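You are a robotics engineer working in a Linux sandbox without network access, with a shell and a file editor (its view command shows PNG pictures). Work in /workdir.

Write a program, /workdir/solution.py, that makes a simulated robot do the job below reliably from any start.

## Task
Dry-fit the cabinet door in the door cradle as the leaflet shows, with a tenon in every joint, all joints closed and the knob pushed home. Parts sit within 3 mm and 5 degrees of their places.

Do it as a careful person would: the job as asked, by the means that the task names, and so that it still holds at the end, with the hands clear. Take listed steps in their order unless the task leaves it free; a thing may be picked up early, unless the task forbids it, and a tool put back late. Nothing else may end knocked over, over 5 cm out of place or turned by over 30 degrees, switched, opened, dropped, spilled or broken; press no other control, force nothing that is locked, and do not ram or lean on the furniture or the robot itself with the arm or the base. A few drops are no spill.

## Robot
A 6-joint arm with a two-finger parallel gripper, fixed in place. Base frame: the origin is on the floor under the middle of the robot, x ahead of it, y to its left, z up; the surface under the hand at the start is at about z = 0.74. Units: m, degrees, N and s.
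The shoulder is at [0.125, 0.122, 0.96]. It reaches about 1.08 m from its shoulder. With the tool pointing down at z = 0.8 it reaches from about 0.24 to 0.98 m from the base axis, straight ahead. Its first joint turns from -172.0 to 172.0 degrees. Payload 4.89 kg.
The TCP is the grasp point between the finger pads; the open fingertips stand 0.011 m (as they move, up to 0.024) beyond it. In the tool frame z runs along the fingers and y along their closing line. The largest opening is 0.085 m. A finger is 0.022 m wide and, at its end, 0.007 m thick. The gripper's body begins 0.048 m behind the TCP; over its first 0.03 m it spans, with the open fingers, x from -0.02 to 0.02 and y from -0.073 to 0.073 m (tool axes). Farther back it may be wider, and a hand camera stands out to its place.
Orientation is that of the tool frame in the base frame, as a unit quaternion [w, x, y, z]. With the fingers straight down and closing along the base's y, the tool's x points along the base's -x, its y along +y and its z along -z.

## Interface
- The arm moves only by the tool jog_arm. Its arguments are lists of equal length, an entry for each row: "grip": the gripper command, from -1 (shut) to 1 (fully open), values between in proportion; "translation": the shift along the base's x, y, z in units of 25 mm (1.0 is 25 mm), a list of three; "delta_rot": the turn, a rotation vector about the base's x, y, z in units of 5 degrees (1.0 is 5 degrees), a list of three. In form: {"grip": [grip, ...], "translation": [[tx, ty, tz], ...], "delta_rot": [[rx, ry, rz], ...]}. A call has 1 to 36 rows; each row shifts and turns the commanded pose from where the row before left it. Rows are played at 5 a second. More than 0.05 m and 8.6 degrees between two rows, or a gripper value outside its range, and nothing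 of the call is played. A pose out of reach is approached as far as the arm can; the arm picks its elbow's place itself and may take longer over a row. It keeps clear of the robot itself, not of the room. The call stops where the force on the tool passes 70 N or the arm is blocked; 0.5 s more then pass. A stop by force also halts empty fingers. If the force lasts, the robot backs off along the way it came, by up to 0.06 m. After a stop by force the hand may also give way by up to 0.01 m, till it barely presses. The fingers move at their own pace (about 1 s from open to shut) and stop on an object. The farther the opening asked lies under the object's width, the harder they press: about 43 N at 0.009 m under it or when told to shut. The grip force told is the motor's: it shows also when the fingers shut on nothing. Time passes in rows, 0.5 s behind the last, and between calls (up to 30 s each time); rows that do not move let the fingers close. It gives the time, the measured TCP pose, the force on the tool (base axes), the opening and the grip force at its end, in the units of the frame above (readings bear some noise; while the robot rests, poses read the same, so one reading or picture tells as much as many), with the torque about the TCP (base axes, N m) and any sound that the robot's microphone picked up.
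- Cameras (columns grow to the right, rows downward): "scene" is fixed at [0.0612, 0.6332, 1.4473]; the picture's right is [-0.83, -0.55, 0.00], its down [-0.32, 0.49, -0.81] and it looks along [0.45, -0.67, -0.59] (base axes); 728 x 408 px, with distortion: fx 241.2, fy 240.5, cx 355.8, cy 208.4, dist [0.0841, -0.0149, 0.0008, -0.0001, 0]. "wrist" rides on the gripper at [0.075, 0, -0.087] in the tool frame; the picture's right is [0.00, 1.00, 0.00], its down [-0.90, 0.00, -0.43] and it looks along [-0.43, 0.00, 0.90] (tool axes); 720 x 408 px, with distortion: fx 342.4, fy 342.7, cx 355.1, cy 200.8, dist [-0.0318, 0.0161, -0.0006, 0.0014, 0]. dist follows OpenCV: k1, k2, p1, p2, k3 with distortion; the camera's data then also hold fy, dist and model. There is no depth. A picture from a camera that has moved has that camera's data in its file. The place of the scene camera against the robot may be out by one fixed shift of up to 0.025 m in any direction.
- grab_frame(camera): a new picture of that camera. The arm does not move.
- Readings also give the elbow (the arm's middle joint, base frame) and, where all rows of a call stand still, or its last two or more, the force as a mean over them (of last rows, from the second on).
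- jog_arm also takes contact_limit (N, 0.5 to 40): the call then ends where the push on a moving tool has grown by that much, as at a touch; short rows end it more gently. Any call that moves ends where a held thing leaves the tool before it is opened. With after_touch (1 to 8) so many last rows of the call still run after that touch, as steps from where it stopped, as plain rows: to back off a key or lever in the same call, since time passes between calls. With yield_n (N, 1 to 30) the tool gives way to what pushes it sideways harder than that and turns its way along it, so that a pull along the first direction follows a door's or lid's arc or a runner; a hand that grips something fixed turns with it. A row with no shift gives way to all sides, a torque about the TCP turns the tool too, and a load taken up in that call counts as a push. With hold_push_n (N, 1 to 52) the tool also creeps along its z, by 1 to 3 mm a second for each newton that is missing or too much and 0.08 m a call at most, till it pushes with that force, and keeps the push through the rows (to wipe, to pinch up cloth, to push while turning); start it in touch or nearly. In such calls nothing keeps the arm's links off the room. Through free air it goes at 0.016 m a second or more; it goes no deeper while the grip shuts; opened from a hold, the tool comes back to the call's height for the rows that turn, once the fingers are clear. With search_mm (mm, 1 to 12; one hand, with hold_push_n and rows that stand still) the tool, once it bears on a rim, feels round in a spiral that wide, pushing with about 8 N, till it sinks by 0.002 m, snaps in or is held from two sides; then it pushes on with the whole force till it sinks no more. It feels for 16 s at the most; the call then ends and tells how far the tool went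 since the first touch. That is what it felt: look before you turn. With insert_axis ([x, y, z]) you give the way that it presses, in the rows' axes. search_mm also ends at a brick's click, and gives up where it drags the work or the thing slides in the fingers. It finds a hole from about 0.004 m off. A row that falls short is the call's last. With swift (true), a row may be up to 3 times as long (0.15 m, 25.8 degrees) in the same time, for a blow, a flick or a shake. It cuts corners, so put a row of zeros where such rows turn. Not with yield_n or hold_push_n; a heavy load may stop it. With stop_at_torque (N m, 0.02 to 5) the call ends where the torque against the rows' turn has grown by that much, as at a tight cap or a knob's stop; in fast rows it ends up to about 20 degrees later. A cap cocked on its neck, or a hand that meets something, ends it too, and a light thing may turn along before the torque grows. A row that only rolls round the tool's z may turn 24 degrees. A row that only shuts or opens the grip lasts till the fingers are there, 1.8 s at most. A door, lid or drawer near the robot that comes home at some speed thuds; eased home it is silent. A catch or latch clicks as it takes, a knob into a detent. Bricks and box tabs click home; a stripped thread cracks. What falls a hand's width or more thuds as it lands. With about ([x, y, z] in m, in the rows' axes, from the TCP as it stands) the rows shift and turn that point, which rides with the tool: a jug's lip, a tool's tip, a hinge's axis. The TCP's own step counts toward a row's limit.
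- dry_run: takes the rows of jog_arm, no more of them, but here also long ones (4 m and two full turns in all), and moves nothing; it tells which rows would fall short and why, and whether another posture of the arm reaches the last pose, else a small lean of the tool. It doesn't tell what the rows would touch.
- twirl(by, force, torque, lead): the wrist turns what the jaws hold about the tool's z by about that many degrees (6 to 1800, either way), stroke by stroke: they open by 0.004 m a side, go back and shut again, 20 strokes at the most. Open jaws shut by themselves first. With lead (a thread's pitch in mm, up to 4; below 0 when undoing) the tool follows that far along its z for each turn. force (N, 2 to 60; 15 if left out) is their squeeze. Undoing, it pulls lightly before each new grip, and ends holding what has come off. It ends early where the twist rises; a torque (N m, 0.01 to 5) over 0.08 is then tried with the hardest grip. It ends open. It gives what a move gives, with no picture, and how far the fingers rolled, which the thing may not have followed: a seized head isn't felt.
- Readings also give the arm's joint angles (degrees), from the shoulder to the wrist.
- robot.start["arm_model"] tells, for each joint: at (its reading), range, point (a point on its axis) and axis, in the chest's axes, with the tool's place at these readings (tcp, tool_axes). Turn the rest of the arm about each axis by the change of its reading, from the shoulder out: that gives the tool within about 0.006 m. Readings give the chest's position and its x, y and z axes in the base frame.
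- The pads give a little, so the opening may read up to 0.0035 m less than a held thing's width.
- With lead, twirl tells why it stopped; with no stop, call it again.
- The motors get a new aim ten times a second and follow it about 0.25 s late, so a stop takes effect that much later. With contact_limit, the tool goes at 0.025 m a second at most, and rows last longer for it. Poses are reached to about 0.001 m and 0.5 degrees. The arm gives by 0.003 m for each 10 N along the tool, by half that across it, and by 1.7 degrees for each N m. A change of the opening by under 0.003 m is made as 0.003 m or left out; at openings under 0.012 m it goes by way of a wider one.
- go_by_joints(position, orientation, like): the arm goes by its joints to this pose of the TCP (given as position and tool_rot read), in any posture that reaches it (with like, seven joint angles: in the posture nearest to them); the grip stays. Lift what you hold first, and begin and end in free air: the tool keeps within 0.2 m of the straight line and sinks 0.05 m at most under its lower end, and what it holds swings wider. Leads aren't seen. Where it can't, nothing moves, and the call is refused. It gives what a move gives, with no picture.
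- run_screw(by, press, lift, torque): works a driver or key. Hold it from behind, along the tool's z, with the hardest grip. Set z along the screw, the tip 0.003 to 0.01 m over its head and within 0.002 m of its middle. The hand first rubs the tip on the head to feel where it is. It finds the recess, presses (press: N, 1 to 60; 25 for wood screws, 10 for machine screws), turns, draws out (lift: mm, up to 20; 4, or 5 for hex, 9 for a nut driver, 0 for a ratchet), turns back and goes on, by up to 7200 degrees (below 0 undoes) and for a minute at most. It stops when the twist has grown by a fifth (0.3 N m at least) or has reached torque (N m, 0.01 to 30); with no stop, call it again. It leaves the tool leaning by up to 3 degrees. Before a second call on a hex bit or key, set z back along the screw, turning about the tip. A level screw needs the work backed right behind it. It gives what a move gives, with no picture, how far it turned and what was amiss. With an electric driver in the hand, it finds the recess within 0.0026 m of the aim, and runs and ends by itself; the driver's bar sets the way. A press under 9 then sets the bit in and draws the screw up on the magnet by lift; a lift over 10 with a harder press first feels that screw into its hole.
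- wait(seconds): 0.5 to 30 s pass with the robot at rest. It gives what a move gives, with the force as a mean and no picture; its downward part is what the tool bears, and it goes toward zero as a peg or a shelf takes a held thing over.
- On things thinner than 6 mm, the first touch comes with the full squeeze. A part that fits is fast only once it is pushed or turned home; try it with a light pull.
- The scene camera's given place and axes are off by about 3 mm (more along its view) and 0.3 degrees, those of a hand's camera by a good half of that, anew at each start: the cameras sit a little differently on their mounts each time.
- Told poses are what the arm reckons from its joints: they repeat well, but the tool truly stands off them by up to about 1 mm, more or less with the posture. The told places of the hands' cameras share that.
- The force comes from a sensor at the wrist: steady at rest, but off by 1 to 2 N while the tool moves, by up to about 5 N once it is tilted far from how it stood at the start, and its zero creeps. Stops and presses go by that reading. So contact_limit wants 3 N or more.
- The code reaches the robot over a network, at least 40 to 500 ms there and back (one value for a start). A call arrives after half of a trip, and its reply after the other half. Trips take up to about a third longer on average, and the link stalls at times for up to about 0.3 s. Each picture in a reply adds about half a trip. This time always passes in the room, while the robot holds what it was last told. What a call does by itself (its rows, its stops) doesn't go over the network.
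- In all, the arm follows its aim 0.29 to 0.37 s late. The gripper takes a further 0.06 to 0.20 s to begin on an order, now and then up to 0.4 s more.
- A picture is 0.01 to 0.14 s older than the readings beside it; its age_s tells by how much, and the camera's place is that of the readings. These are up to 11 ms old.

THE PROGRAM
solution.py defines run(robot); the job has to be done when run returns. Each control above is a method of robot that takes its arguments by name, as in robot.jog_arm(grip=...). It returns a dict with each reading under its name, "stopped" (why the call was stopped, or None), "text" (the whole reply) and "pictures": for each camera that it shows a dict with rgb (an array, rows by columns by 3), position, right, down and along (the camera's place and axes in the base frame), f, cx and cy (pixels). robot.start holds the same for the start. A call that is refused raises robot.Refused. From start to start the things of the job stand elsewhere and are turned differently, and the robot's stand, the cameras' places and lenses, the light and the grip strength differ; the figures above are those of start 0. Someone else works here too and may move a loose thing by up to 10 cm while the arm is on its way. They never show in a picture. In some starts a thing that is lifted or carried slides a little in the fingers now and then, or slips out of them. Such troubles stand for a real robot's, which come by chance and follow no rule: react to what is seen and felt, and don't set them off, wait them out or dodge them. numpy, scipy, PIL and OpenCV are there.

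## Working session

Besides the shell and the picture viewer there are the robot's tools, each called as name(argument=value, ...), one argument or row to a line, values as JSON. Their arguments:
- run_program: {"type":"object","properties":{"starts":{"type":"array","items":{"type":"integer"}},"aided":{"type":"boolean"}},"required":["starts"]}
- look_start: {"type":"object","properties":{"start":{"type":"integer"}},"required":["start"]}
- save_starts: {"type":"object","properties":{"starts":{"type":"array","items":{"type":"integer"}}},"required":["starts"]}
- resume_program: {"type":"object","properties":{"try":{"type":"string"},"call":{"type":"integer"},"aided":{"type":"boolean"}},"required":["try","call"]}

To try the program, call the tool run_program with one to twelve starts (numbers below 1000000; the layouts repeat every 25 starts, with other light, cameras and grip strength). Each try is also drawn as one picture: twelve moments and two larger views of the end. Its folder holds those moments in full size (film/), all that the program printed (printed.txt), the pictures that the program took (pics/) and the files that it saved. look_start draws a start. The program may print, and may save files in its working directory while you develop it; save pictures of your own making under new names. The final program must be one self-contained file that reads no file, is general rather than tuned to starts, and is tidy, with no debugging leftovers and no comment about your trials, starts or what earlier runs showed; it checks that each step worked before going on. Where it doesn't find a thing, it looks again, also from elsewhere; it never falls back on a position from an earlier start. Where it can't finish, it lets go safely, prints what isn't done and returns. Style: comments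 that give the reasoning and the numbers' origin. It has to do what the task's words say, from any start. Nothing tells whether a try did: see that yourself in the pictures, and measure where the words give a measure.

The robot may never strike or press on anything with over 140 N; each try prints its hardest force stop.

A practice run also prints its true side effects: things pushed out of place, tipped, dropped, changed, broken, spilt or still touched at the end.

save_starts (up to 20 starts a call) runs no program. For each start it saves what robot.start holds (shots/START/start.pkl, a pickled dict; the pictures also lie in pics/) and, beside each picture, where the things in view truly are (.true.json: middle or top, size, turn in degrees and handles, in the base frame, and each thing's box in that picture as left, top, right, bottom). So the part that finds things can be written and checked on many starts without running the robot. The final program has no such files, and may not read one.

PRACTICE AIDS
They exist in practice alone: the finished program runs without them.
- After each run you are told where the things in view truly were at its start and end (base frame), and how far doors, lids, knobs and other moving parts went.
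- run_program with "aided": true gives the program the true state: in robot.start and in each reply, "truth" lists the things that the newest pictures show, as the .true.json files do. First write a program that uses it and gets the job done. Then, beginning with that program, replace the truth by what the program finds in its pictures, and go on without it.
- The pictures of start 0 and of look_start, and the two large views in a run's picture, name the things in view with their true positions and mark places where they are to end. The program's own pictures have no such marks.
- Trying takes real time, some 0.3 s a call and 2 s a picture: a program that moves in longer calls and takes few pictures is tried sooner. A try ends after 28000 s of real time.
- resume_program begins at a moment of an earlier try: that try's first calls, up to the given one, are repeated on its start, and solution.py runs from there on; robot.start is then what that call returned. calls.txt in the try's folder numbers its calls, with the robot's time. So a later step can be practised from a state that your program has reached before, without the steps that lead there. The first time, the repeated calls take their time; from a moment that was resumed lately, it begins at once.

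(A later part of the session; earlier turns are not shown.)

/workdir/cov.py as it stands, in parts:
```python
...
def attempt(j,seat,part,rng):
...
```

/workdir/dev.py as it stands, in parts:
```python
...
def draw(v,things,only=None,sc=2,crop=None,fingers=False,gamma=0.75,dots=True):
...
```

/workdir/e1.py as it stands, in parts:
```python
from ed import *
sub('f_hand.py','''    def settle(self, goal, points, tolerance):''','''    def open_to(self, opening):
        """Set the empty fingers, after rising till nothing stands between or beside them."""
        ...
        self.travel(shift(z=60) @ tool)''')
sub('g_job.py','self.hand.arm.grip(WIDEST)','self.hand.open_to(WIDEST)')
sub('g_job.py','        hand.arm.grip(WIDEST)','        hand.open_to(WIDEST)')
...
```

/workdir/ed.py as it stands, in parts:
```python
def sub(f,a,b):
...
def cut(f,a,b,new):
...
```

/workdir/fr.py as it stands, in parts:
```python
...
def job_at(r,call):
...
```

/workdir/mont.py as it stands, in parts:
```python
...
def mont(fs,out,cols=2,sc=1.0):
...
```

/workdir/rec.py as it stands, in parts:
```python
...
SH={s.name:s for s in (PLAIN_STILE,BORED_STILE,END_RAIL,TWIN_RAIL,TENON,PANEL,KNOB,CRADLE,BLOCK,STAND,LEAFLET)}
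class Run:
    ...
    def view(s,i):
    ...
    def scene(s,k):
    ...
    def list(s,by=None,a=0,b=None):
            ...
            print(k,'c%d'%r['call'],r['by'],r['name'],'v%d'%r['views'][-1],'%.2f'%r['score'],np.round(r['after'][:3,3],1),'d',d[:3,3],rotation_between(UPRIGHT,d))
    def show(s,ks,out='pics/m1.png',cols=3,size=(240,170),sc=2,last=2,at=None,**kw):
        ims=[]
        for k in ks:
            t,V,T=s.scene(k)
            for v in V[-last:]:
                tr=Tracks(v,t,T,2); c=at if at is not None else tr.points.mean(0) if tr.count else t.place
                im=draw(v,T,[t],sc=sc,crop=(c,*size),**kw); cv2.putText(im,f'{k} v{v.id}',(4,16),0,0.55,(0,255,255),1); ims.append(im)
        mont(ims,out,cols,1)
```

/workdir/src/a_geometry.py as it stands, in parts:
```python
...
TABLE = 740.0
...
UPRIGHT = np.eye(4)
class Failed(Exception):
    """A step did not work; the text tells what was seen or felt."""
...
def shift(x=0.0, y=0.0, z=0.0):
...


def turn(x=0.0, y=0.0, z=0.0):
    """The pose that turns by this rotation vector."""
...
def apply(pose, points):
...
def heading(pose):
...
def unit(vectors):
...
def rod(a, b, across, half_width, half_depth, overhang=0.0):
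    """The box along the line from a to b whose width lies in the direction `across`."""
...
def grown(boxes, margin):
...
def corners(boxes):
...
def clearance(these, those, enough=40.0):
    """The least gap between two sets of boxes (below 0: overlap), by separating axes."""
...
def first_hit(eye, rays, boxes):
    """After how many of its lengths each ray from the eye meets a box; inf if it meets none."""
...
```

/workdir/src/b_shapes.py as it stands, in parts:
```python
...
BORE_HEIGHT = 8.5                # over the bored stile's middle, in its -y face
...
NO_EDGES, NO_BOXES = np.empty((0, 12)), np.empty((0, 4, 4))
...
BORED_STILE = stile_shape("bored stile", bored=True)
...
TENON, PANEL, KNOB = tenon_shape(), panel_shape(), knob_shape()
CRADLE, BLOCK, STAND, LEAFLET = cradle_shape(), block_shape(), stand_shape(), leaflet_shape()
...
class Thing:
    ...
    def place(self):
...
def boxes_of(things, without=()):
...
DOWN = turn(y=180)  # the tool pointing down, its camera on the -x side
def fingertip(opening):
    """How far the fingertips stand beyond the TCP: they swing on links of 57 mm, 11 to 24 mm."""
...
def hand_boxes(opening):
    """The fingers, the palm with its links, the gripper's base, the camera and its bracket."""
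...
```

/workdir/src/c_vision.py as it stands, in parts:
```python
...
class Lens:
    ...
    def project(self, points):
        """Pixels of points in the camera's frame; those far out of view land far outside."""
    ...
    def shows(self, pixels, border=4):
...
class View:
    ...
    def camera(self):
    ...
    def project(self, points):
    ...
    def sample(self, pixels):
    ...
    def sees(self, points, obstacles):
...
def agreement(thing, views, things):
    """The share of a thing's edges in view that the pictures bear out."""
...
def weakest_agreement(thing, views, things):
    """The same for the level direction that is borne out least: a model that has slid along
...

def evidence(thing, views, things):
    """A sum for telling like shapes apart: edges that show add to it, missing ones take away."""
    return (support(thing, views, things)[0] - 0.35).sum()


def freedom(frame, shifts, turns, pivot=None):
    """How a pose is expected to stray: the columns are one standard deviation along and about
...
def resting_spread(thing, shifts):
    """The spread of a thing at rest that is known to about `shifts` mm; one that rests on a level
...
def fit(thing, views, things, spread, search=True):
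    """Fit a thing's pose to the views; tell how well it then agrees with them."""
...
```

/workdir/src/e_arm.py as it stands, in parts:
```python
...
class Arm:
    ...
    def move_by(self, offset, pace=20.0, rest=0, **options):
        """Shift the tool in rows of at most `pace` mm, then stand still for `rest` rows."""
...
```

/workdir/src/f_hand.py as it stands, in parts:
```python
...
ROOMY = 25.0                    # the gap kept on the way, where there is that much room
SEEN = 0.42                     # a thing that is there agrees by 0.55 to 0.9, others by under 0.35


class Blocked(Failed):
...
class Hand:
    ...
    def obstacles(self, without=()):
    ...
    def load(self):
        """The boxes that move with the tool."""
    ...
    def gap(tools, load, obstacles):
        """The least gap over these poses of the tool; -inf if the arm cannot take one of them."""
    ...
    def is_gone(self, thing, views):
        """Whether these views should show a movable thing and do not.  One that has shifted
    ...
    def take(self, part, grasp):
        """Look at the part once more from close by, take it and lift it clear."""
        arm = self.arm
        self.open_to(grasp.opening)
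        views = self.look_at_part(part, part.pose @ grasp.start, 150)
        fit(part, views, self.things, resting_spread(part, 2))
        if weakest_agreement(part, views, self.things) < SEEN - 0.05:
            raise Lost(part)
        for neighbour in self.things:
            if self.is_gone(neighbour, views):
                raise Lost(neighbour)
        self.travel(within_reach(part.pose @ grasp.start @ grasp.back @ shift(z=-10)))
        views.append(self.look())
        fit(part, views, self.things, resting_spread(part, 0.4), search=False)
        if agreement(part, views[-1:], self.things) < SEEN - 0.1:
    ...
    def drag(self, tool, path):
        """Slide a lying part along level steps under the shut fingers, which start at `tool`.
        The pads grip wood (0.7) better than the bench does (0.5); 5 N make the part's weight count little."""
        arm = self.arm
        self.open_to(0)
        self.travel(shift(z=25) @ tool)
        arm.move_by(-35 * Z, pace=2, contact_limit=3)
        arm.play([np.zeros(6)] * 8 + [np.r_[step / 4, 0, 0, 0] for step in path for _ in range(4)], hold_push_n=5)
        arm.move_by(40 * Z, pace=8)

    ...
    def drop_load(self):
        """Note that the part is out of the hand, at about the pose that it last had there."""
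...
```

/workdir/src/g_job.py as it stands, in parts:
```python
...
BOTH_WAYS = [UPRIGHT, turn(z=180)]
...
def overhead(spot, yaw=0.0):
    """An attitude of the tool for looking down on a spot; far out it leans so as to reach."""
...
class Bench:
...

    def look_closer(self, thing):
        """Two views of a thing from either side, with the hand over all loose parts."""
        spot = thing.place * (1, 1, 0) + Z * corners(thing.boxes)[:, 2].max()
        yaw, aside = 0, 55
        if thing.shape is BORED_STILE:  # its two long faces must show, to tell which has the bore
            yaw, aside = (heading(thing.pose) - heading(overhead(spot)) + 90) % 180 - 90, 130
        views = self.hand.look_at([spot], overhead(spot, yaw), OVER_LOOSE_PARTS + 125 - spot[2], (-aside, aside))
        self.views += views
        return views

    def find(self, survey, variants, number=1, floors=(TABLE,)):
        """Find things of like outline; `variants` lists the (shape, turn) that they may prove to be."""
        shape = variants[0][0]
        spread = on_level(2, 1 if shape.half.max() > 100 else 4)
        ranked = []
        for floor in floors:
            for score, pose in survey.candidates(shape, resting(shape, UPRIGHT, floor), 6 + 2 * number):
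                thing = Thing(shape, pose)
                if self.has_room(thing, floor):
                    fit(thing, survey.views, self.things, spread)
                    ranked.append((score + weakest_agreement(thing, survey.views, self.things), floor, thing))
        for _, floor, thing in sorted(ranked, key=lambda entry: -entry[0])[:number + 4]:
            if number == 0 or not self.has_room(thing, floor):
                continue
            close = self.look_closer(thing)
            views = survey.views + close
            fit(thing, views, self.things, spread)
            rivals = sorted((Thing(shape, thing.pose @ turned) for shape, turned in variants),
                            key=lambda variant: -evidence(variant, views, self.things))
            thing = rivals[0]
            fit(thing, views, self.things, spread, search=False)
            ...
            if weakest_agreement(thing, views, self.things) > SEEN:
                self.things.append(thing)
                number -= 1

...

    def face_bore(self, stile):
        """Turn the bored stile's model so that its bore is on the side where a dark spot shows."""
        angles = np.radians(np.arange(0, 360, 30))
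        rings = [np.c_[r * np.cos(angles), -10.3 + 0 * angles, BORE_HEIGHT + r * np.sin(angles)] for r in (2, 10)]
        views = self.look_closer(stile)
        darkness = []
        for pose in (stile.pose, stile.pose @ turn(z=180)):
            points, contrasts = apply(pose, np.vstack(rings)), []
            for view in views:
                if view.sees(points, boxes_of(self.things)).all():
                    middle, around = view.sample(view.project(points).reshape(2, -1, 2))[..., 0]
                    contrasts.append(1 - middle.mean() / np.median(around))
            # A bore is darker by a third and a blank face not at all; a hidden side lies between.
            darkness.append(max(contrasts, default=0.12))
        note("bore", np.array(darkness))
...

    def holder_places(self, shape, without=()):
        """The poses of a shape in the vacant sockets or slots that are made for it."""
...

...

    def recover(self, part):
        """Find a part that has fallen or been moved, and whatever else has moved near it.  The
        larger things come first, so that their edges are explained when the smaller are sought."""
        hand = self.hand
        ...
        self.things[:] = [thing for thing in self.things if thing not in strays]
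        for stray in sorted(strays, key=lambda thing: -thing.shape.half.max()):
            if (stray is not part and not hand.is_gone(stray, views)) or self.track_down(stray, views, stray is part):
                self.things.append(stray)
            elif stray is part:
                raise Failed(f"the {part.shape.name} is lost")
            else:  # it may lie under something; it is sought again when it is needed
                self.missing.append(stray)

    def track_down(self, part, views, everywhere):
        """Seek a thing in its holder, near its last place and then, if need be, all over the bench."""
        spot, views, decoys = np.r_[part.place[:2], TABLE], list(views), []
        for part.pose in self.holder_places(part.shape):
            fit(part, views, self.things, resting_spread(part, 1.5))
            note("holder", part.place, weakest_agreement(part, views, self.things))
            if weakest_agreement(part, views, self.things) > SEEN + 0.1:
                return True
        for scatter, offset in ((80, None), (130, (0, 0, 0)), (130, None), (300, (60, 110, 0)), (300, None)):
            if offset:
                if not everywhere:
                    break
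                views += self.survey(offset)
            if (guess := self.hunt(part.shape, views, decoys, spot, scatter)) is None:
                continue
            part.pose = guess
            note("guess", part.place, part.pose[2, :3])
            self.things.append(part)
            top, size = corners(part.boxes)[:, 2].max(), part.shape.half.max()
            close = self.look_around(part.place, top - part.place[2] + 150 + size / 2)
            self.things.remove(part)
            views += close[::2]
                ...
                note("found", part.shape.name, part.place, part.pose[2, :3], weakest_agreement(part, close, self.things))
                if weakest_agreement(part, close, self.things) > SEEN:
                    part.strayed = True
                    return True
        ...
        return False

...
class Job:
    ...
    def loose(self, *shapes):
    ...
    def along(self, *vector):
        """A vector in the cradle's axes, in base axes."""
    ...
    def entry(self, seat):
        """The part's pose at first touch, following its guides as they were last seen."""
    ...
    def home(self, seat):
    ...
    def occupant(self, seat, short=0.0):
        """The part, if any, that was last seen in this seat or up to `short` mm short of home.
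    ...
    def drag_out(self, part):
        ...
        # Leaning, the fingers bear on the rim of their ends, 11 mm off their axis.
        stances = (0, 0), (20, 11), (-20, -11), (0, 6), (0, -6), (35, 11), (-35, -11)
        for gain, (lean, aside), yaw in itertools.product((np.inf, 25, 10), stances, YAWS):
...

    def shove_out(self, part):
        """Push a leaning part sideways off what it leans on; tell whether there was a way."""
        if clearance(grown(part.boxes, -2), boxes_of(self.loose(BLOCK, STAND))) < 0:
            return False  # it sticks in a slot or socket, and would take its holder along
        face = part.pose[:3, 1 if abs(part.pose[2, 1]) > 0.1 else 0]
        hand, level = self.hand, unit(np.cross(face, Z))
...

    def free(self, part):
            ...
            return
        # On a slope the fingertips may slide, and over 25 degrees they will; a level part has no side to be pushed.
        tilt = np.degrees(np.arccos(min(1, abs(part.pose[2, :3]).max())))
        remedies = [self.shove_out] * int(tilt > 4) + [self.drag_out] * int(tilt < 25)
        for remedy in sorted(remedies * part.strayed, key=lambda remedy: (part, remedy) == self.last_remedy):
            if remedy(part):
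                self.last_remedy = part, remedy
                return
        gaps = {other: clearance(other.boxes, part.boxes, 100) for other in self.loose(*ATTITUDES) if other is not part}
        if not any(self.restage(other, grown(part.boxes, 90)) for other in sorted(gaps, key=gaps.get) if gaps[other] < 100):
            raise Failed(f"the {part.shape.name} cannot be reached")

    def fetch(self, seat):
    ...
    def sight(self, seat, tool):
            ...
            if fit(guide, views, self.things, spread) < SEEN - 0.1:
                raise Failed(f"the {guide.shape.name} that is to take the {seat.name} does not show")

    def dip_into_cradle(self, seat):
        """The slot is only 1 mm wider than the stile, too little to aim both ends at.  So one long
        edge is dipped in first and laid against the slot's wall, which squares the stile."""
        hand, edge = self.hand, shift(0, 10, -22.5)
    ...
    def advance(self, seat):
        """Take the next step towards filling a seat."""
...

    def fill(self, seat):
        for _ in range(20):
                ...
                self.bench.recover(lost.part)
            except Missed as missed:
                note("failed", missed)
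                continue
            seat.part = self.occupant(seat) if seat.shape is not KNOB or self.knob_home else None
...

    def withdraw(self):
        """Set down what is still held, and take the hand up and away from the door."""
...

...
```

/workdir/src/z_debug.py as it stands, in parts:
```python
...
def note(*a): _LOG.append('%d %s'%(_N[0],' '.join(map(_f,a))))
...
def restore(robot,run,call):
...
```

View /workdir/runs/048_start78/film.png

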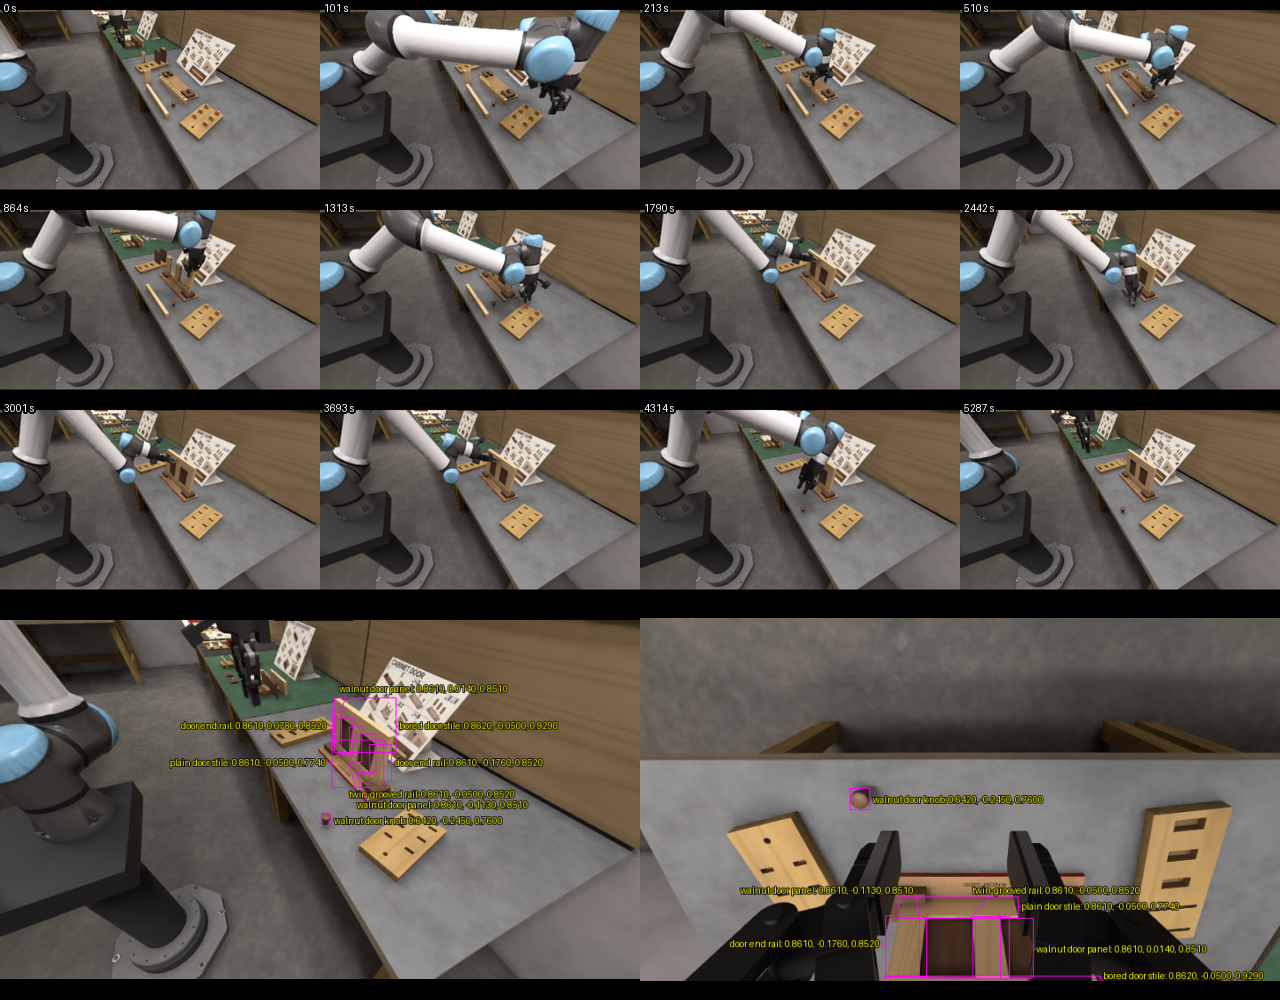

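```bash
cd /workdir; grep -h -E " bore " runs/0[3-4]*/log.txt | cut -d' ' -f3- | tr '\n' ' '; cat > t1.py <<'E'
from rec import *
r=Run('048_start78')
S=[s for s in r.R['snaps'] if s['call']<=895][-1]; T=[Thing(SH[n],p) for n,p in S['things']]; st=[t for t in T if t.shape is BORED_STILE][0]
print(st.place,heading(st.pose))
ims=[]
for i,v in enumerate(r.R['views']):
    if S['call']<v['call']<=935 or v['call']<100:
        V=r.view(i); c=V.project(st.place[None])[0]
        if not V.sees(st.place[None]+30*Z,NO_BOXES)[0]: continue
        side=(inv(st.pose)@V.camera)[:3,3]
        x,y=int(c[0]),int(c[1]); im=cv2.copyMakeBorder(V.rgb[...,::-1],50,50,50,50,0)[y+15:y+85,x+10:x+90]
        im=cv2.resize(im,None,fx=3,fy=3,interpolation=cv2.INTER_CUBIC); cv2.putText(im,f"c{v['call']} y{side[1]:.0f} z{side[2]:.0f}",(4,16),0,0.5,(0,255,255),1); ims.append(im)
mont(ims[-18:],'pics/m1.png',6,1)
E
python3 t1.py; grep "find bored" runs/048_start78/log.txt
```

```text
[-0.00 0.70] [0.62 0.01] [0.55 -0.02] [0.12 -0.01] [0.12 0.01] [0.06 0.01] [0.19 -0.01] [0.14 0.00] [0.18 0.01] [0.72 -0.01] [0.26 0.01] [0.12 -0.00] [-0.02 -0.01] [ 641.65 -149.23  762.5 ] -90.9922053434287
75 find bored stile [641.58 -149.28 762.50] 0.76 0.72 [770.46 755.10 438.05]
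```

View /workdir/pics/m1.png

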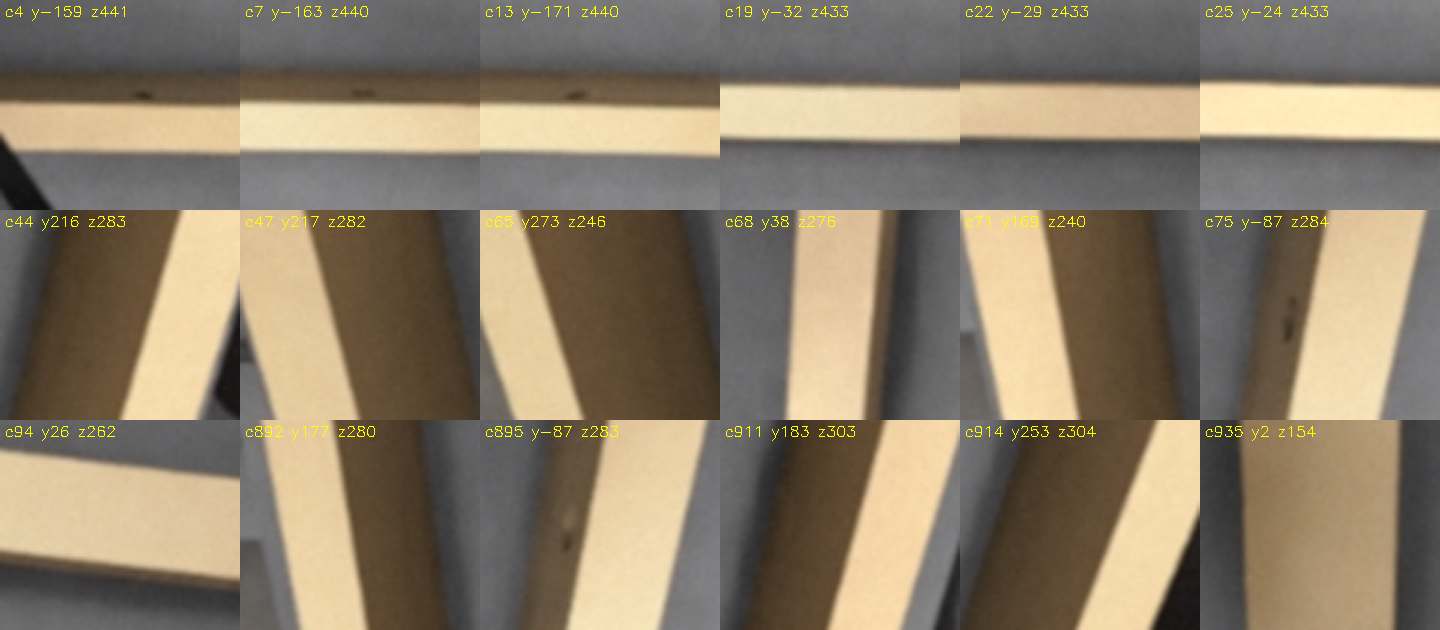

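```bash
cd /workdir; for s in 75 76 77; do echo == $s; grep -v -E "probe|find |holder|hunt|make_out" runs/048_start$s/log.txt | grep -B3 -A2 -E "fell" | cut -c1-190; done; cat sl2.py
```

```text
== 75
351 grip 20.10 20.00 [0.22 -0.15 0.31]
354 STOP stopped in row 5: the held thing left the tool; the commanded pose is now the measured one
354 TEXT heard: thud
354 fell end rail [574.03 73.21 950.03]
371 guess [536.10 144.22 774.14] [0.01 -1.00 -0.00]
391 found end rail [536.08 144.39 773.95] [0.00 -1.00 0.00] 0.65
--
680 grip 6.00 6.00 [-0.30 -0.38 -1.06]
685 STOP stopped in row 3: the held thing left the tool; the commanded pose is now the measured one
685 TEXT heard: thud
685 fell panel [710.58 -162.41 1008.64]
702 guess [695.42 -52.04 809.36] [-0.99 -0.00 -0.16]
722 found panel [695.26 -51.81 811.08] [-0.98 0.00 0.20] 0.35
== 76
180 plan first lower tenon 4.72 [-0.00 -13.65 8.00 -0.00]
209 grip 8.00 8.00 [0.64 0.31 0.49]
211 STOP stopped in row 3: the held thing left the tool; the commanded pose is now the measured one
211 fell tenon [653.55 -509.95 873.50]
228 plan first lower tenon 4.76 [-0.00 -13.65 8.00 -0.00]
254 grip 8.00 8.00 [-0.78 -0.24 -0.36]
257 STOP stopped in row 6: the held thing left the tool; the commanded pose is now the measured one
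257 TEXT heard: thud
257 fell tenon [655.75 -333.24 914.75]
274 guess [623.58 -433.62 742.25] [0.24 -0.97 0.01]
294 found tenon [623.23 -433.92 744.12] [0.00 1.00 -0.00] 0.50
--
389 grip 8.00 8.00 [-0.24 -0.47 0.40]
395 hold 0.79 0.80 [-0.40 -0.16 0.21] [0.05 -0.05 -0.02]
403 STOP stopped in row 4: the held thing left the tool; the commanded pose is now the measured one
403 fell tenon [659.60 -74.38 812.17]
421 guess [732.50 107.74 761.20] [-0.49 -0.87 0.02]
441 found tenon [744.25 120.20 773.71] [-0.97 0.20 -0.14] 0.18
== 77
507 plan first panel 2.26 [-0.00 -51.00 6.00 0.00]
536 grip 6.00 6.00 [0.28 -0.22 0.02]
540 TEXT heard: thud
540 fell panel [769.50 11.64 1009.76]
541 STOP stopped in row 1: the held thing left the tool; the commanded pose is now the measured one
558 guess [726.63 -6.19 742.01] [-0.00 1.00 -0.02]
--
811 grip 8.10 8.00 [0.11 -0.26 0.42]
813 STOP stopped in row 4: the held thing left the tool; the commanded pose is now the measured one
813 TEXT heard: thud
813 fell tenon [868.21 -314.73 915.21]
830 plan first upper tenon 5.79 [7.50 -18.00 8.00 1.90]
856 grip 8.10 8.00 [-0.10 -0.05 0.48]
--
887 plan middle upper tenon inf None
887 park tenon 0.00 [690.07 -119.76 760.00] [0.00 0.00 1.00]
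903 grip 21.90 22.00 [0.02 -0.16 0.40]
905 fell tenon [919.17 -335.18 914.95]
907 TEXT heard: thud
923 guess [997.52 -494.27 744.31] [0.09 -1.00 -0.03]
import glob,re
for d in sorted(glob.glob('runs/0*')):
    try: L=open(d+'/log.txt').read().split('\n'); C=open(d+'/calls.txt').read().split('\n')
    except: continue
    g=None
    for i,l in enumerate(L):
        w=l.split()
        if len(w)<2 or not w[0].isdigit(): continue
        if w[1]=='grip': g=int(w[0])
        if w[1]=='STOP' and 'left the tool' in l and g:
            s=int(w[0]); T={int(c.split()[0].strip(':.')):c for c in C if c.split() and c.split()[0].strip(':.').isdigit()}
            t=lambda k: float(re.search(r'([\d.]+) s',T[k]).group(1))
            nxt=[x for x in L[i+1:i+4] if ' fell ' in x]
            print(d[5:],s-g,'t since grip',[round(t(k)-t(g),1) for k in range(g+1,s+1)][-4:],nxt[0].split(' ',2)[2] if nxt else '')
```

```bash
cd /workdir; cat > t1.py <<'E'
from rec import *
def unev(view,pose,T):
    x,z=np.mgrid[-5:6,-5:6].reshape(2,-1); m=x*x+z*z<=25; x,z=x[m],z[m]
    discs=[np.c_[x+dx,-10.3+0*x,BORE_HEIGHT+z] for dx in (0,-14,14)]
    pts=apply(pose,np.vstack(discs)); e=(inv(pose)@view.camera)[:3,3]; ang=np.degrees(np.arcsin(-(e[1]+10)/norm(e)))
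    if not view.sees(pts,boxes_of(T)).all(): return None
    b,l,r=view.sample(view.project(pts).reshape(3,-1,2))[...,0]
    face=(l+r)/2
    return ang,norm(e),abs(b/face-1).mean(), np.sqrt(((b/face-1)**2).mean())
for d in sorted(glob.glob('runs/0[34]*')):
    try: L=[l for l in open(d+'/log.txt') if ' bore ' in l]
    except: continue
    if not L or not os.path.exists(d+'/rec.pkl'): continue
    r=Run(os.path.basename(d)); call=int(L[-1].split()[0])
    S=[s for s in r.R['snaps'] if s['call']<=call][-1]; T=[Thing(SH[n],p) for n,p in S['things']]; st=[t for t in T if t.shape is BORED_STILE][0]
    out=[[],[]]
    for i,v in enumerate(r.R['views']):
        if S['call']<v['call']<=call or (v['call']<100 and not st.pose is None):
            V=r.view(i)
            for k,pose in enumerate((st.pose,st.pose@turn(z=180))):
                u=unev(V,pose,T)
                if u and u[0]>8 and u[1]<420: out[k].append('%s%.0f°:%.3f'%('*'*(v['call']>100),u[0],u[3]))
    print(d[5:],L[-1].strip()[-13:],' '.join(out[0]),' || ',' '.join(out[1]))
E
python3 t1.py | cut -c1-260
```

```text
030_start35  [-0.00 0.70] 16°:0.017 *16°:0.022  ||  36°:0.451 36°:0.026 47°:0.627 33°:0.557 8°:0.116 *33°:0.577
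031_start50 e [0.62 0.01] 26°:0.478 32°:0.575 33°:0.596 *29°:0.500  ||  15°:0.013 *15°:0.013
031_start52  [0.55 -0.02] 31°:0.658 33°:0.584 *30°:0.500  ||  15°:0.025 *15°:0.030
031_start53  [0.12 -0.01] 16°:0.085 *16°:0.169  ||  36°:0.009 36°:0.012 44°:0.015 33°:0.012 *30°:0.018
031_start58 e [0.12 0.01] 16°:0.115 *15°:0.134  ||  31°:0.014 33°:0.011 42°:0.016 *29°:0.021
031_start59 e [0.06 0.01] 16°:0.138 *15°:0.157  ||  39°:0.015 33°:0.016 39°:0.008 *33°:0.009
042_start29  [0.19 -0.01] 23°:0.309 21°:0.193 35°:0.476 28°:0.346 *28°:0.297  ||  
042_start36 e [0.14 0.00] 16°:0.160 *15°:0.146  ||  32°:0.030 33°:0.034 *33°:0.010
042_start57 e [0.18 0.01] 16°:0.178 *16°:0.189  ||  36°:0.017 35°:0.023 33°:0.021 *33°:0.020
042_start60  [0.72 -0.01] 35°:0.565 36°:0.018 47°:0.711 33°:0.646 9°:0.341 *33°:0.664  ||  16°:0.019 *16°:0.021
043_start51 e [0.26 0.01] 16°:0.250 *16°:0.254  ||  35°:0.027 27°:0.022 33°:0.019 8°:0.020 *31°:0.037
043_start53  [0.12 -0.00] 16°:0.132 *15°:0.143  ||  36°:0.010 36°:0.013 44°:0.014 33°:0.015 *30°:0.017
048_start78 [-0.02 -0.01] 15°:0.185 *15°:0.134  ||  35°:0.014 35°:0.013 44°:0.013 33°:0.011 *30°:0.020
```

```bash
cd /workdir; cat > t1.py <<'E'
from rec import *
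r=Run('048_start75')
ks=[k for k,x in enumerate(r.rec) if x['call']==722]
best=max(ks,key=lambda k:r.rec[k]['score']); t,V,T=r.scene(best)
print([ '%.2f'%r.rec[k]['score'] for k in ks], t.pose.round(2), weakest_agreement(t,V,T),[round(agreement(t,[v],T),2) for v in V])
for v,tt in zip(r.R['views'],r.R['truth']):
    if v['call']==722: print([o for o in tt if 'panel' in o['name']])
ims=[draw(v,T,[t],sc=2,crop=(t.place,230,200)) for v in V]+[cv2.resize(V[1].rgb[...,::-1],None,fx=.6,fy=.6)]
mont(ims[:5],'pics/m1.png',3,1)
E
python3 t1.py | cut -c1-600
```

```text
['0.70', '0.46'] [[  0.    -1.     0.01 695.26]
 [  0.2    0.01   0.98 -51.81]
 [ -0.98   0.     0.2  811.08]
 [  0.     0.     0.     1.  ]] 0.34601096987016905 [np.float64(0.67), np.float64(0.76), np.float64(0.75), np.float64(0.0), np.float64(0.63)]
[{'name': 'walnut door panel', 'centre': [0.71, -0.036, 0.851], 'size': [0.095, 0.006, 0.124], 'yaw': -90.0, 'tilt': 0, 'foot_top_z': [0.789, 0.913]}, {'name': 'walnut door panel', 'centre': [0.695, -0.052, 0.811], 'size': [0.095, 0.006, 0.124], 'yaw': -90.0, 'tilt': 78, 'foot_top_z': [0.752, 0.87]}]
```

View /workdir/pics/m1.png

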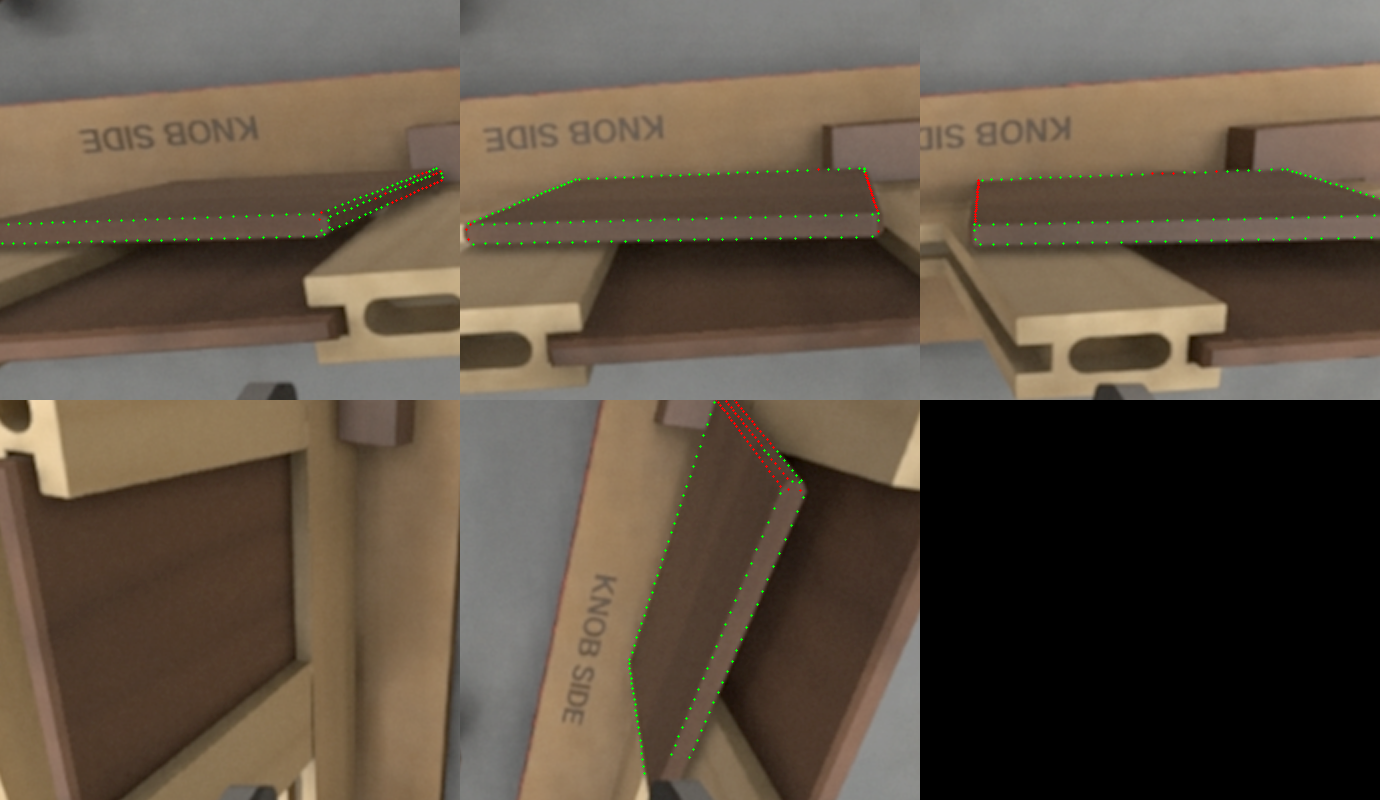

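```bash
cd /workdir; cat > t1.py <<'E'
from rec import *
import re
for d in sorted(glob.glob('runs/0[34]*')):
    if not os.path.exists(d+'/rec.pkl') or int(d[5:8])<35: continue
    L=[l for l in open(d+'/log.txt') if ' found ' in l]
    r=None
    for l in L:
        v=[float(x) for x in re.findall(r'-?\d+\.\d+',l)]
        if v[-1]>0.55: continue
        r=r or Run(os.path.basename(d)); call=int(l.split()[0])
        xs=[x for x in r.rec if x['call']==call and x['by']=='make_out' and norm(x['after'][:3,3]-v[:3])<0.1]
        if not xs: continue
        tr=[tt for vv,tt in zip(r.R['views'],r.R['truth']) if call-15<vv['call']<=call and tt]
        key=xs[0]['name'].split()[-1]
        err=min([norm(np.array(o['centre'])*1000-v[:3]) for tt in tr for o in tt if key in o['name']],default=999)
        print(d[5:],call,xs[0]['name'],'weak %.2f all %.2f err %.0f'%(v[-1],xs[0]['score'],err))
E
python3 t1.py | sort -k5 | cut -c1-100 | awk '{print}' | tail -50
```

```text
039_start32 1496 knob weak 0.27 all 0.42 err 301
039_start32 1790 knob weak 0.27 all 0.46 err 303
039_start32 2424 knob weak 0.29 all 0.36 err 296
039_start32 1238 knob weak 0.30 all 0.38 err 300
039_start32 2635 knob weak 0.31 all 0.41 err 299
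039_start32 874 knob weak 0.32 all 0.39 err 286
039_start32 417 knob weak 0.33 all 0.35 err 291
039_start32 2318 knob weak 0.34 all 0.43 err 302
039_start32 1132 knob weak 0.35 all 0.39 err 287
048_start75 722 panel weak 0.35 all 0.70 err 0
039_start32 1391 knob weak 0.37 all 0.49 err 303
036_start27 617 panel weak 0.46 all 0.58 err 5
039_start32 581 knob weak 0.47 all 0.52 err 1
039_start32 476 knob weak 0.48 all 0.53 err 0
035_start26 150 panel weak 0.50 all 0.50 err 13
035_start34 152 panel weak 0.50 all 0.51 err 15
048_start76 294 tenon weak 0.50 all 0.56 err 1
039_start32 370 knob weak 0.51 all 0.54 err 0
039_start32 158 knob weak 0.51 all 0.55 err 1
039_start32 264 knob weak 0.52 all 0.54 err 0
039_start32 1895 knob weak 0.52 all 0.56 err 1
036_start27 692 panel weak 0.52 all 0.61 err 8
039_start32 1696 knob weak 0.53 all 0.54 err 0
035_start27 323 panel weak 0.53 all 0.60 err 7
039_start32 3082 knob weak 0.54 all 0.55 err 0
039_start32 933 knob weak 0.54 all 0.55 err 0
039_start32 2988 knob weak 0.54 all 0.55 err 1
039_start32 2036 knob weak 0.54 all 0.56 err 1
039_start32 2894 knob weak 0.54 all 0.56 err 1
039_start32 627 knob weak 0.54 all 0.57 err 0
039_start32 1085 knob weak 0.54 all 0.57 err 1
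039_start32 3035 knob weak 0.54 all 0.57 err 1
039_start32 1038 knob weak 0.55 all 0.57 err 0
039_start32 1449 knob weak 0.55 all 0.57 err 0
039_start32 733 knob weak 0.55 all 0.57 err 0
039_start32 1344 knob weak 0.55 all 0.57 err 1
039_start32 1942 knob weak 0.55 all 0.57 err 1
039_start32 1989 knob weak 0.55 all 0.57 err 1
039_start32 2177 knob weak 0.55 all 0.57 err 1
039_start32 2483 knob weak 0.55 all 0.57 err 1
039_start32 2941 knob weak 0.55 all 0.57 err 1
039_start32 780 knob weak 0.55 all 0.58 err 0
036_start27 420 panel weak 0.55 all 0.60 err 7
035_start32 155 panel weak 0.55 all 0.61 err 1
036_start27 481 panel weak 0.55 all 0.61 err 2
037_start33 160 tenon weak 0.55 all 0.70 err 1
038_start29 162 plain stile weak 0.14 all 0.45 err 322
035_start26 362 end rail weak 0.27 all 0.38 err 90
035_start26 301 end rail weak 0.29 all 0.34 err 95
035_start26 389 end rail weak 0.30 all 0.33 err 90
```

```bash
cd /workdir; python3 - <<'E'
from ed import *
sub('c_vision.py','''def evidence(thing, views, things):''','''def likelihood(thing, views, things):
    """The weakest agreement, with some allowance where the whole agrees well: a walnut panel's
    ends hardly show before the cradle or another panel."""
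    weakest = weakest_agreement(thing, views, things)
    return np.clip(agreement(thing, views, things) - 0.18, weakest, weakest + 0.15)


def bore_contrast(pose, views, things):
    """How much a stile at this pose differs, where the bore should be, from its face on either side;
    None if no view shows that spot.  A bore may be dark, or half lit and so no darker on the whole."""
    disc = np.array([(x, -10.3, BORE_HEIGHT + z) for x in range(-5, 6) for z in range(-5, 6) if np.hypot(x, z) <= 5])
    points, contrasts = apply(pose, np.vstack([disc, disc - 14 * X, disc + 14 * X])), []
    for view in views:
        squarely = -unit(view.camera[:3, 3] - points[0]) @ pose[:3, 1] > 0.2
        if squarely and view.sees(points, boxes_of(things)).all():
            bore, left, right = view.sample(view.project(points).reshape(3, -1, 2))[..., 0]
            contrasts.append(np.sqrt(np.mean((2 * bore / (left + right) - 1) ** 2)))
    return max(contrasts, default=None)


def evidence(thing, views, things):''')
sub('f_hand.py','''        if weakest_agreement(part, views, self.things) < SEEN - 0.05:''','''        if likelihood(part, views, self.things) < SEEN - 0.05:''')
sub('f_hand.py','''others by under 0.35
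''','''others by under 0.35
BORE_SEEN = 0.06                # a bore differs from the wood by 0.1 to 0.7, mere grain by under 0.04
''')
cut('g_job.py','    def face_bore(self, stile):','    def holder_places(','''    def face_bore(self, stile):
        """Turn the bored stile's model so that its bore is on the side where one shows."""
        poses, views = [stile.pose @ way for way in BOTH_WAYS], []
        for aside in (130, 200, 90, 260):
            views += self.look_closer(stile, aside)
            contrasts = [bore_contrast(pose, views, self.things) for pose in poses]
            note("bore", contrasts)
            # A hidden side counts as lying between a blank one and a bored one.
            contrasts = [BORE_SEEN if contrast is None else contrast for contrast in contrasts]
            if max(contrasts) > 3 * min(contrasts):
                break
        stile.pose = poses[np.argmax(contrasts)]

''')
sub('g_job.py','''    def look_closer(self, thing):
        """Two views of a thing from either side, with the hand over all loose parts."""
        spot = thing.place * (1, 1, 0) + Z * corners(thing.boxes)[:, 2].max()
        yaw, aside = 0, 55
        if thing.shape is BORED_STILE:  # its two long faces must show, to tell which has the bore
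            yaw, aside = (heading(thing.pose) - heading(overhead(spot)) + 90) % 180 - 90, 130
''','''    def look_closer(self, thing, aside):
        """Two views of a thing from either side, with the hand over all loose parts."""
        spot, yaw = thing.place * (1, 1, 0) + Z * corners(thing.boxes)[:, 2].max(), 0
        if thing.shape is BORED_STILE:  # its two long faces must show, to tell which has the bore
            yaw = (heading(thing.pose) - heading(overhead(spot)) + 90) % 180 - 90
''')
sub('g_job.py','close = self.look_closer(thing)','close = self.look_closer(thing, 130 if shape is BORED_STILE else 55)')
sub('g_job.py','''                raise Failed(f"the {guide.shape.name} that is to take the {seat.name} does not show")
''','''                raise Failed(f"the {guide.shape.name} that is to take the {seat.name} does not show")
        note("bore at door", seat.shape is KNOB and bore_contrast(guide.pose, views, self.things))
        if seat.shape is KNOB and (bore_contrast(self.seats[-2].part.pose, views, self.things) or 1) < BORE_SEEN:
            raise Failed("no bore shows on the knob side")
''')
# the seat as a place to look
sub('g_job.py','''    def recover(self, part):
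        """Find a part that has fallen or been moved, and whatever else has moved near it.  The
        larger things come first, so that their edges are explained when the smaller are sought."""''','''    def recover(self, part, guesses=()):
        """Find a part that has fallen or been moved, and whatever else has moved near it.  The
        larger things come first, so that their edges are explained when the smaller are sought."""''')
sub('g_job.py','''        for stray in sorted(strays, key=lambda thing: -thing.shape.half.max()):
            if (stray is not part and not hand.is_gone(stray, views)) or self.track_down(stray, views, stray is part):
                self.things.append(stray)
            elif stray is part:
                raise Failed(f"the {part.shape.name} is lost")
            else:  # it may lie under something; it is sought again when it is needed
                self.missing.append(stray)

    def track_down(self, part, views, everywhere):
        """Seek a thing in its holder, near its last place and then, if need be, all over the bench."""
        spot, views, decoys = np.r_[part.place[:2], TABLE], list(views), []
        for part.pose in self.holder_places(part.shape):
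            fit(part, views, self.things, resting_spread(part, 1.5))
            note("holder", part.place, weakest_agreement(part, views, self.things))
            if weakest_agreement(part, views, self.things) > SEEN + 0.1:
                return True
''','''        for stray in sorted(strays, key=lambda thing: -thing.shape.half.max()):
            if stray is part:
                if not (self.find_among(part, guesses, views) or self.track_down(part, views, everywhere=True)):
                    raise Failed(f"the {part.shape.name} is lost")
                self.things.append(part)
            elif not hand.is_gone(stray, views) or self.track_down(stray, views, everywhere=False):
                self.things.append(stray)
            else:  # it may lie under something; it is sought again when it is needed
                self.missing.append(stray)

    def find_among(self, part, poses, views):
        """Tell whether the views show a part at about one of these poses; if so, it gets that pose."""
        ranked = []
        for pose in poses:
            trial = Thing(part.shape, pose)
            fit(trial, views, self.things, resting_spread(trial, 1.5) + freedom(UPRIGHT, (0, 0, 0.7), (0, 0, 0)))
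            ranked.append((weakest_agreement(trial, views, self.things), trial.pose))
        score, pose = max(ranked, key=lambda entry: entry[0], default=(0, None))
        note("holder", np.array([s for s, _ in ranked]), pose is not None and pose[:3, 3])
        if score > SEEN + 0.1:
            part.pose = pose
        return score > SEEN + 0.1

    def track_down(self, part, views, everywhere):
        """Seek a thing in its holder, near its last place and then, if need be, all over the bench."""
        spot, views, decoys = np.r_[part.place[:2], TABLE], list(views), []
        if self.find_among(part, self.holder_places(part.shape), views):
            return True
''')
sub('g_job.py','''                if weakest_agreement(part, close, self.things) > SEEN:
                    part.strayed''','''                if likelihood(part, close, self.things) > SEEN:
                    part.strayed''')
cut('g_job.py','    def fill(self, seat):','    def withdraw(self):','''    def recover(self, part, seat):
        """Find a part again.  One that was meant for this seat may have fallen into it, or part way."""
        shorts = np.arange(0, seat.depth, 3) if part.shape is seat.shape else ()
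        self.bench.recover(part, [shift(*-short * self.along(*seat.way)) @ self.home(seat) for short in shorts])

    def fill(self, seat):
        misses = 0
        for _ in range(20):
            try:
                self.advance(seat)
            except Slipped:
                part = self.hand.drop_load()
                note("fell", part.shape.name, part.place)
                self.arm.move_by(40 * Z)
                self.recover(part, seat)
            except Lost as lost:
                note("lost", lost.part.shape.name, lost.part.place)
                self.recover(lost.part, seat)
            except Missed as missed:
                note("failed", missed)
                if (misses := misses + 1) == 4:
                    raise
                continue
            seat.part = self.occupant(seat) if seat.shape is not KNOB or self.knob_home else None
            if seat.part:
                seat.part.fixed = True
                return
        raise Failed(f"the {seat.name} could not be put in")

''')
sub('g_job.py','''            except Missed as missed:
                note("failed", missed)
''','''            except Missed:
                note("failed", _tb.format_exc().split(':')[-1].strip())
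''')
# toppling
sub('g_job.py','''    def shove_out(self, part):
        """Push a leaning part sideways off what it leans on; tell whether there was a way."""
        if clearance(grown(part.boxes, -2), boxes_of(self.loose(BLOCK, STAND))) < 0:
            return False  # it sticks in a slot or socket, and would take its holder along
''','''    def topple(self, part):
        """Pull a part that stands against something over by its top edge; tell whether there was a way."""
        hand, others, face = self.hand, boxes_of(self.things, [part]), part.pose[:3, 1]
        level = unit(np.cross(face, Z))
        uphill = np.cross(level, face)
        half, half_height = abs(np.array([level, uphill]) @ part.pose[:3, :3]) @ part.shape.half
        for sign, share, lean, way in itertools.product((1, -1), (0, 0.35, -0.35, 0.7, -0.7), (0, 10, 20), BOTH_WAYS):
            away = sign * np.cross(Z, level)
            sky = part.place + share * half * level + sign * (part.shape.half[1] - 0.1) * face + 500 * uphill
            brow = sky - uphill * first_hit(sky, -uphill[None], part.boxes)
            # It falls once its top is a third of its height beyond its foot.
            pull = 2 * half_height * (0.35 - min(0, uphill @ away)) * away
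            # The fingertips, 22 mm wide, reach 4 mm in over the edge.
            tool = shift(*brow - 4 * away) @ turn(*lean * np.cross(Z, away)) @ shift(*11 * away)
            tool[:3, :3] = tool[:3, :3] @ np.c_[away, np.cross(Z, away), Z]
            tool = tool @ way @ DOWN @ shift(z=-fingertip(0))
            fall = rod(brow + 3 * away, brow + 2 * half_height * away, level, half, 0.75 * half_height)
            tools = [shift(*offset) @ tool for offset in (25 * Z, 0 * Z, pull / 2, pull)]
            if clearance(fall[None], others) > 0 and hand.gap(tools, hand_boxes(0), hand.obstacles([part])) > 1:
                note("drag", "topple", part.shape.name, share, lean, pull)
                hand.drag(tool, [pull / 6] * 6)
                part.pose = shift(*half_height * away) @ part.pose
                self.bench.recover(part)
                return True
        return False

    def shove_out(self, part):
        """Push a leaning part sideways off what it leans on; tell whether there was a way."""
''')
sub('g_job.py','''        # On a slope the fingertips may slide, and over 25 degrees they will; a level part has no side to be pushed.
        tilt = np.degrees(np.arccos(min(1, abs(part.pose[2, :3]).max())))
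        remedies = [self.shove_out] * int(tilt > 4) + [self.drag_out] * int(tilt < 25)
        for remedy in sorted(remedies * part.strayed, key=lambda remedy: (part, remedy) == self.last_remedy):
''','''        tilt = np.degrees(np.arccos(min(1, abs(part.pose[2, :3]).max())))
        steep = abs(part.pose[2, 1]) < 0.6 and part.shape is not KNOB
        # One that sticks in a slot or socket would take its holder along.
        stuck = clearance(grown(part.boxes, -2), boxes_of(self.loose(BLOCK, STAND))) < 0
        # On a slope the dragging fingertips may slide off, and over 25 degrees they will.
        remedies = [remedy for remedy, suits in ((self.topple, steep and (tilt > 4 or part.shape is PANEL)),
                                                 (self.shove_out, tilt > 4), (self.drag_out, tilt < 25))
                    if suits and part.strayed and not stuck]
        for remedy in sorted(remedies, key=lambda remedy: (part, remedy) == self.last_remedy):
''')
sub('g_job.py','(35, 11), (-35, -11)','(35, 11), (-35, -11), (55, 11), (-55, -11)')
sub('f_hand.py','''for _ in range(4)], hold_push_n=5)''','''for _ in range(4)],
                 hold_push_n=5, insert_axis=[0, 0, -1])''')
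E
./build.sh; cat fr.py | head -40
cat > t1.py <<'E'
from cov import *
for name,call,k in (('048_start75',722,'panel'),('048_start77',942,'tenon')):
    r=Run(name); S=r.R['snaps'][-1]; j=job_at(r,S['call'])
    if k=='panel':
        xs=[x for x in r.rec if x['call']==722]; pose=max(xs,key=lambda x:x['score'])['after']
        part=min(j.loose(PANEL),key=lambda p:norm(p.place-pose[:3,3])); part.pose=pose; part.strayed=True
    else: part=[t for t in j.things if t.strayed and t.shape is TENON][0]
    seat=[s for s in j.seats if not s.part][0]; t=time.time()
    def show(tool,path): print('drag',tool.round(2),np.sum(path,axis=0))
    print(part.place,attempt(j,seat,part,np.random.default_rng(0)),part.place,time.time()-t)
import dev
print('\n'.join(l for l in _LOG if 'drag' in l) if '_LOG' in globals() else '')
E
python3 t1.py; cat dev.py | head -20
```

```text
from off import *
import sys
def job_at(r,call):
    S=[s for s in r.R['snaps'] if s['call']==call][0]; R=r.R; r.R=dict(R,**S); j=job_of(r); r.R=R
    for t,f in zip(j.things,S.get('strayed',[])): t.strayed=f
    return j
def mock(j):
    j.hand.take=lambda p,g: (print(' take',p.shape.name,p.place),setattr(j,'_p',p))
    j.hand.put_down=lambda g: (print(' put',g[:3,3]),setattr(j._p,'pose',g))
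    j.hand.drag=lambda t,p: print(' drag',t[:3,3],t[:3,2],len(p),p.sum(0))
    j.hand.shove=lambda t,o: print(' shove',t[:3,3],o)
    j.bench.recover=lambda p: (_ for _ in ()).throw(StopIteration())
if __name__=='__main__':
  for a in sys.argv[1:]:
    name,call=a.split(':'); j=job_at(Run(name),int(call)); mock(j)
    for part in [t for t in j.things if t.strayed and t.shape is PANEL]:
        print(a,part.place,part.pose[2,:3])
        for k in range(5):
            t=time.time()
            try: j.free(part)
            except Failed as e: print(e); break
            except Exception as e:
                if 'StopIteration' in repr(e): break
                raise
            finally: print('  t',time.time()-t)
[695.26 -51.81 811.08] ('OK', ['drag6']) [635.46 -54.09 787.5 ] 2.294621229171753
[ 998.12 -495.16  744.52] ('OK', ['drag25', 'put']) [ 690.07 -119.76  760.  ] 3.849703073501587

import pickle,glob,cv2,numpy as np,sys,time
def load(files=None):
    g={'note':lambda *a:None}
    src=''.join(open(f).read() for f in sorted(glob.glob('/workdir/src/[a-y]_*.py')))
    exec(compile(src,'solution_src','exec'),g); open('/tmp/solution_src','w').write(src); return g
globals().update({k:v for k,v in load().items() if not k.startswith('__')})
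from mont import mont
def old_views(run):
    S=pickle.load(open(f'/workdir/runs/{run}/shots.pkl','rb')); S=[s for s in S if s['pic']['rgb'].shape[1]==720]; lens=Lens(S[0]['pic']); V=[]
    for s in S:
        v=View(lens,s['pic'],np.array(s['last']['position'])*1000,s['last']['grip_width']*1000); v.rgb=s['pic']['rgb']; v.truth=s['rd'].get('truth'); v.tag=s['tag']; V.append(v)
    return V
def draw(v,things,only=None,sc=2,crop=None,fingers=False,gamma=0.75,dots=True):
    im=cv2.resize(v.rgb[...,::-1],None,fx=sc,fy=sc,interpolation=cv2.INTER_CUBIC); im=(255*(im/255.)**gamma).astype(np.uint8)
    for t in (things if only is None else only) if dots else []:
        tr=Tracks(v,t,things,2)
        if not tr.count: continue
        o,s=tr.nearest(2)
        for u,q in zip(tr.pixels,s*np.exp(-0.5*(o/0.8)**2)): cv2.circle(im,tuple(((u+.5)*sc-.5).round().astype(int)),1,(0,255,0) if q>0.4 else (0,0,255),-1)
    if fingers:
```

```bash
cd /workdir; for x in 75:686 76:404 77:942; do grep "^${x#*:} " runs/048_start${x%:*}/calls.txt; python3 -c "
import pickle; print([s['call'] for s in pickle.load(open('runs/048_start${x%:*}/rec.pkl','rb'))['snaps']][-4:])"; done
cat > x.py <<'F'
CASES={}
def experiment(robot):
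    t=robot.start['time_s']; run,snap,fell,n=CASES[min(CASES,key=lambda k:abs(k-t))]
    j=restore(robot,run,snap); seats=[s for s in j.seats if not s.part][:n]
    try:
        if fell:
            part=max(j.loose(seats[0].shape),key=lambda p:p.strayed); part.pose=shift(*fell); j.recover(part,seats[0])
            if (p:=j.occupant(seats[0])): seats[0].part=p; p.fixed=True; note('failed SEATED')
        for seat in seats:
            if not seat.part: j.fill(seat)
    except Failed as e: note('failed FAIL',e); print(e)
F
cat x.py > x0.py
```

```text
686 1045.5 s jog_arm
[485, 540, 588, 651]
404 532.9 s jog_arm
[228, 294, 326, 360]
942 1306.5 s grab_frame
[787, 830, 887, 942]
```

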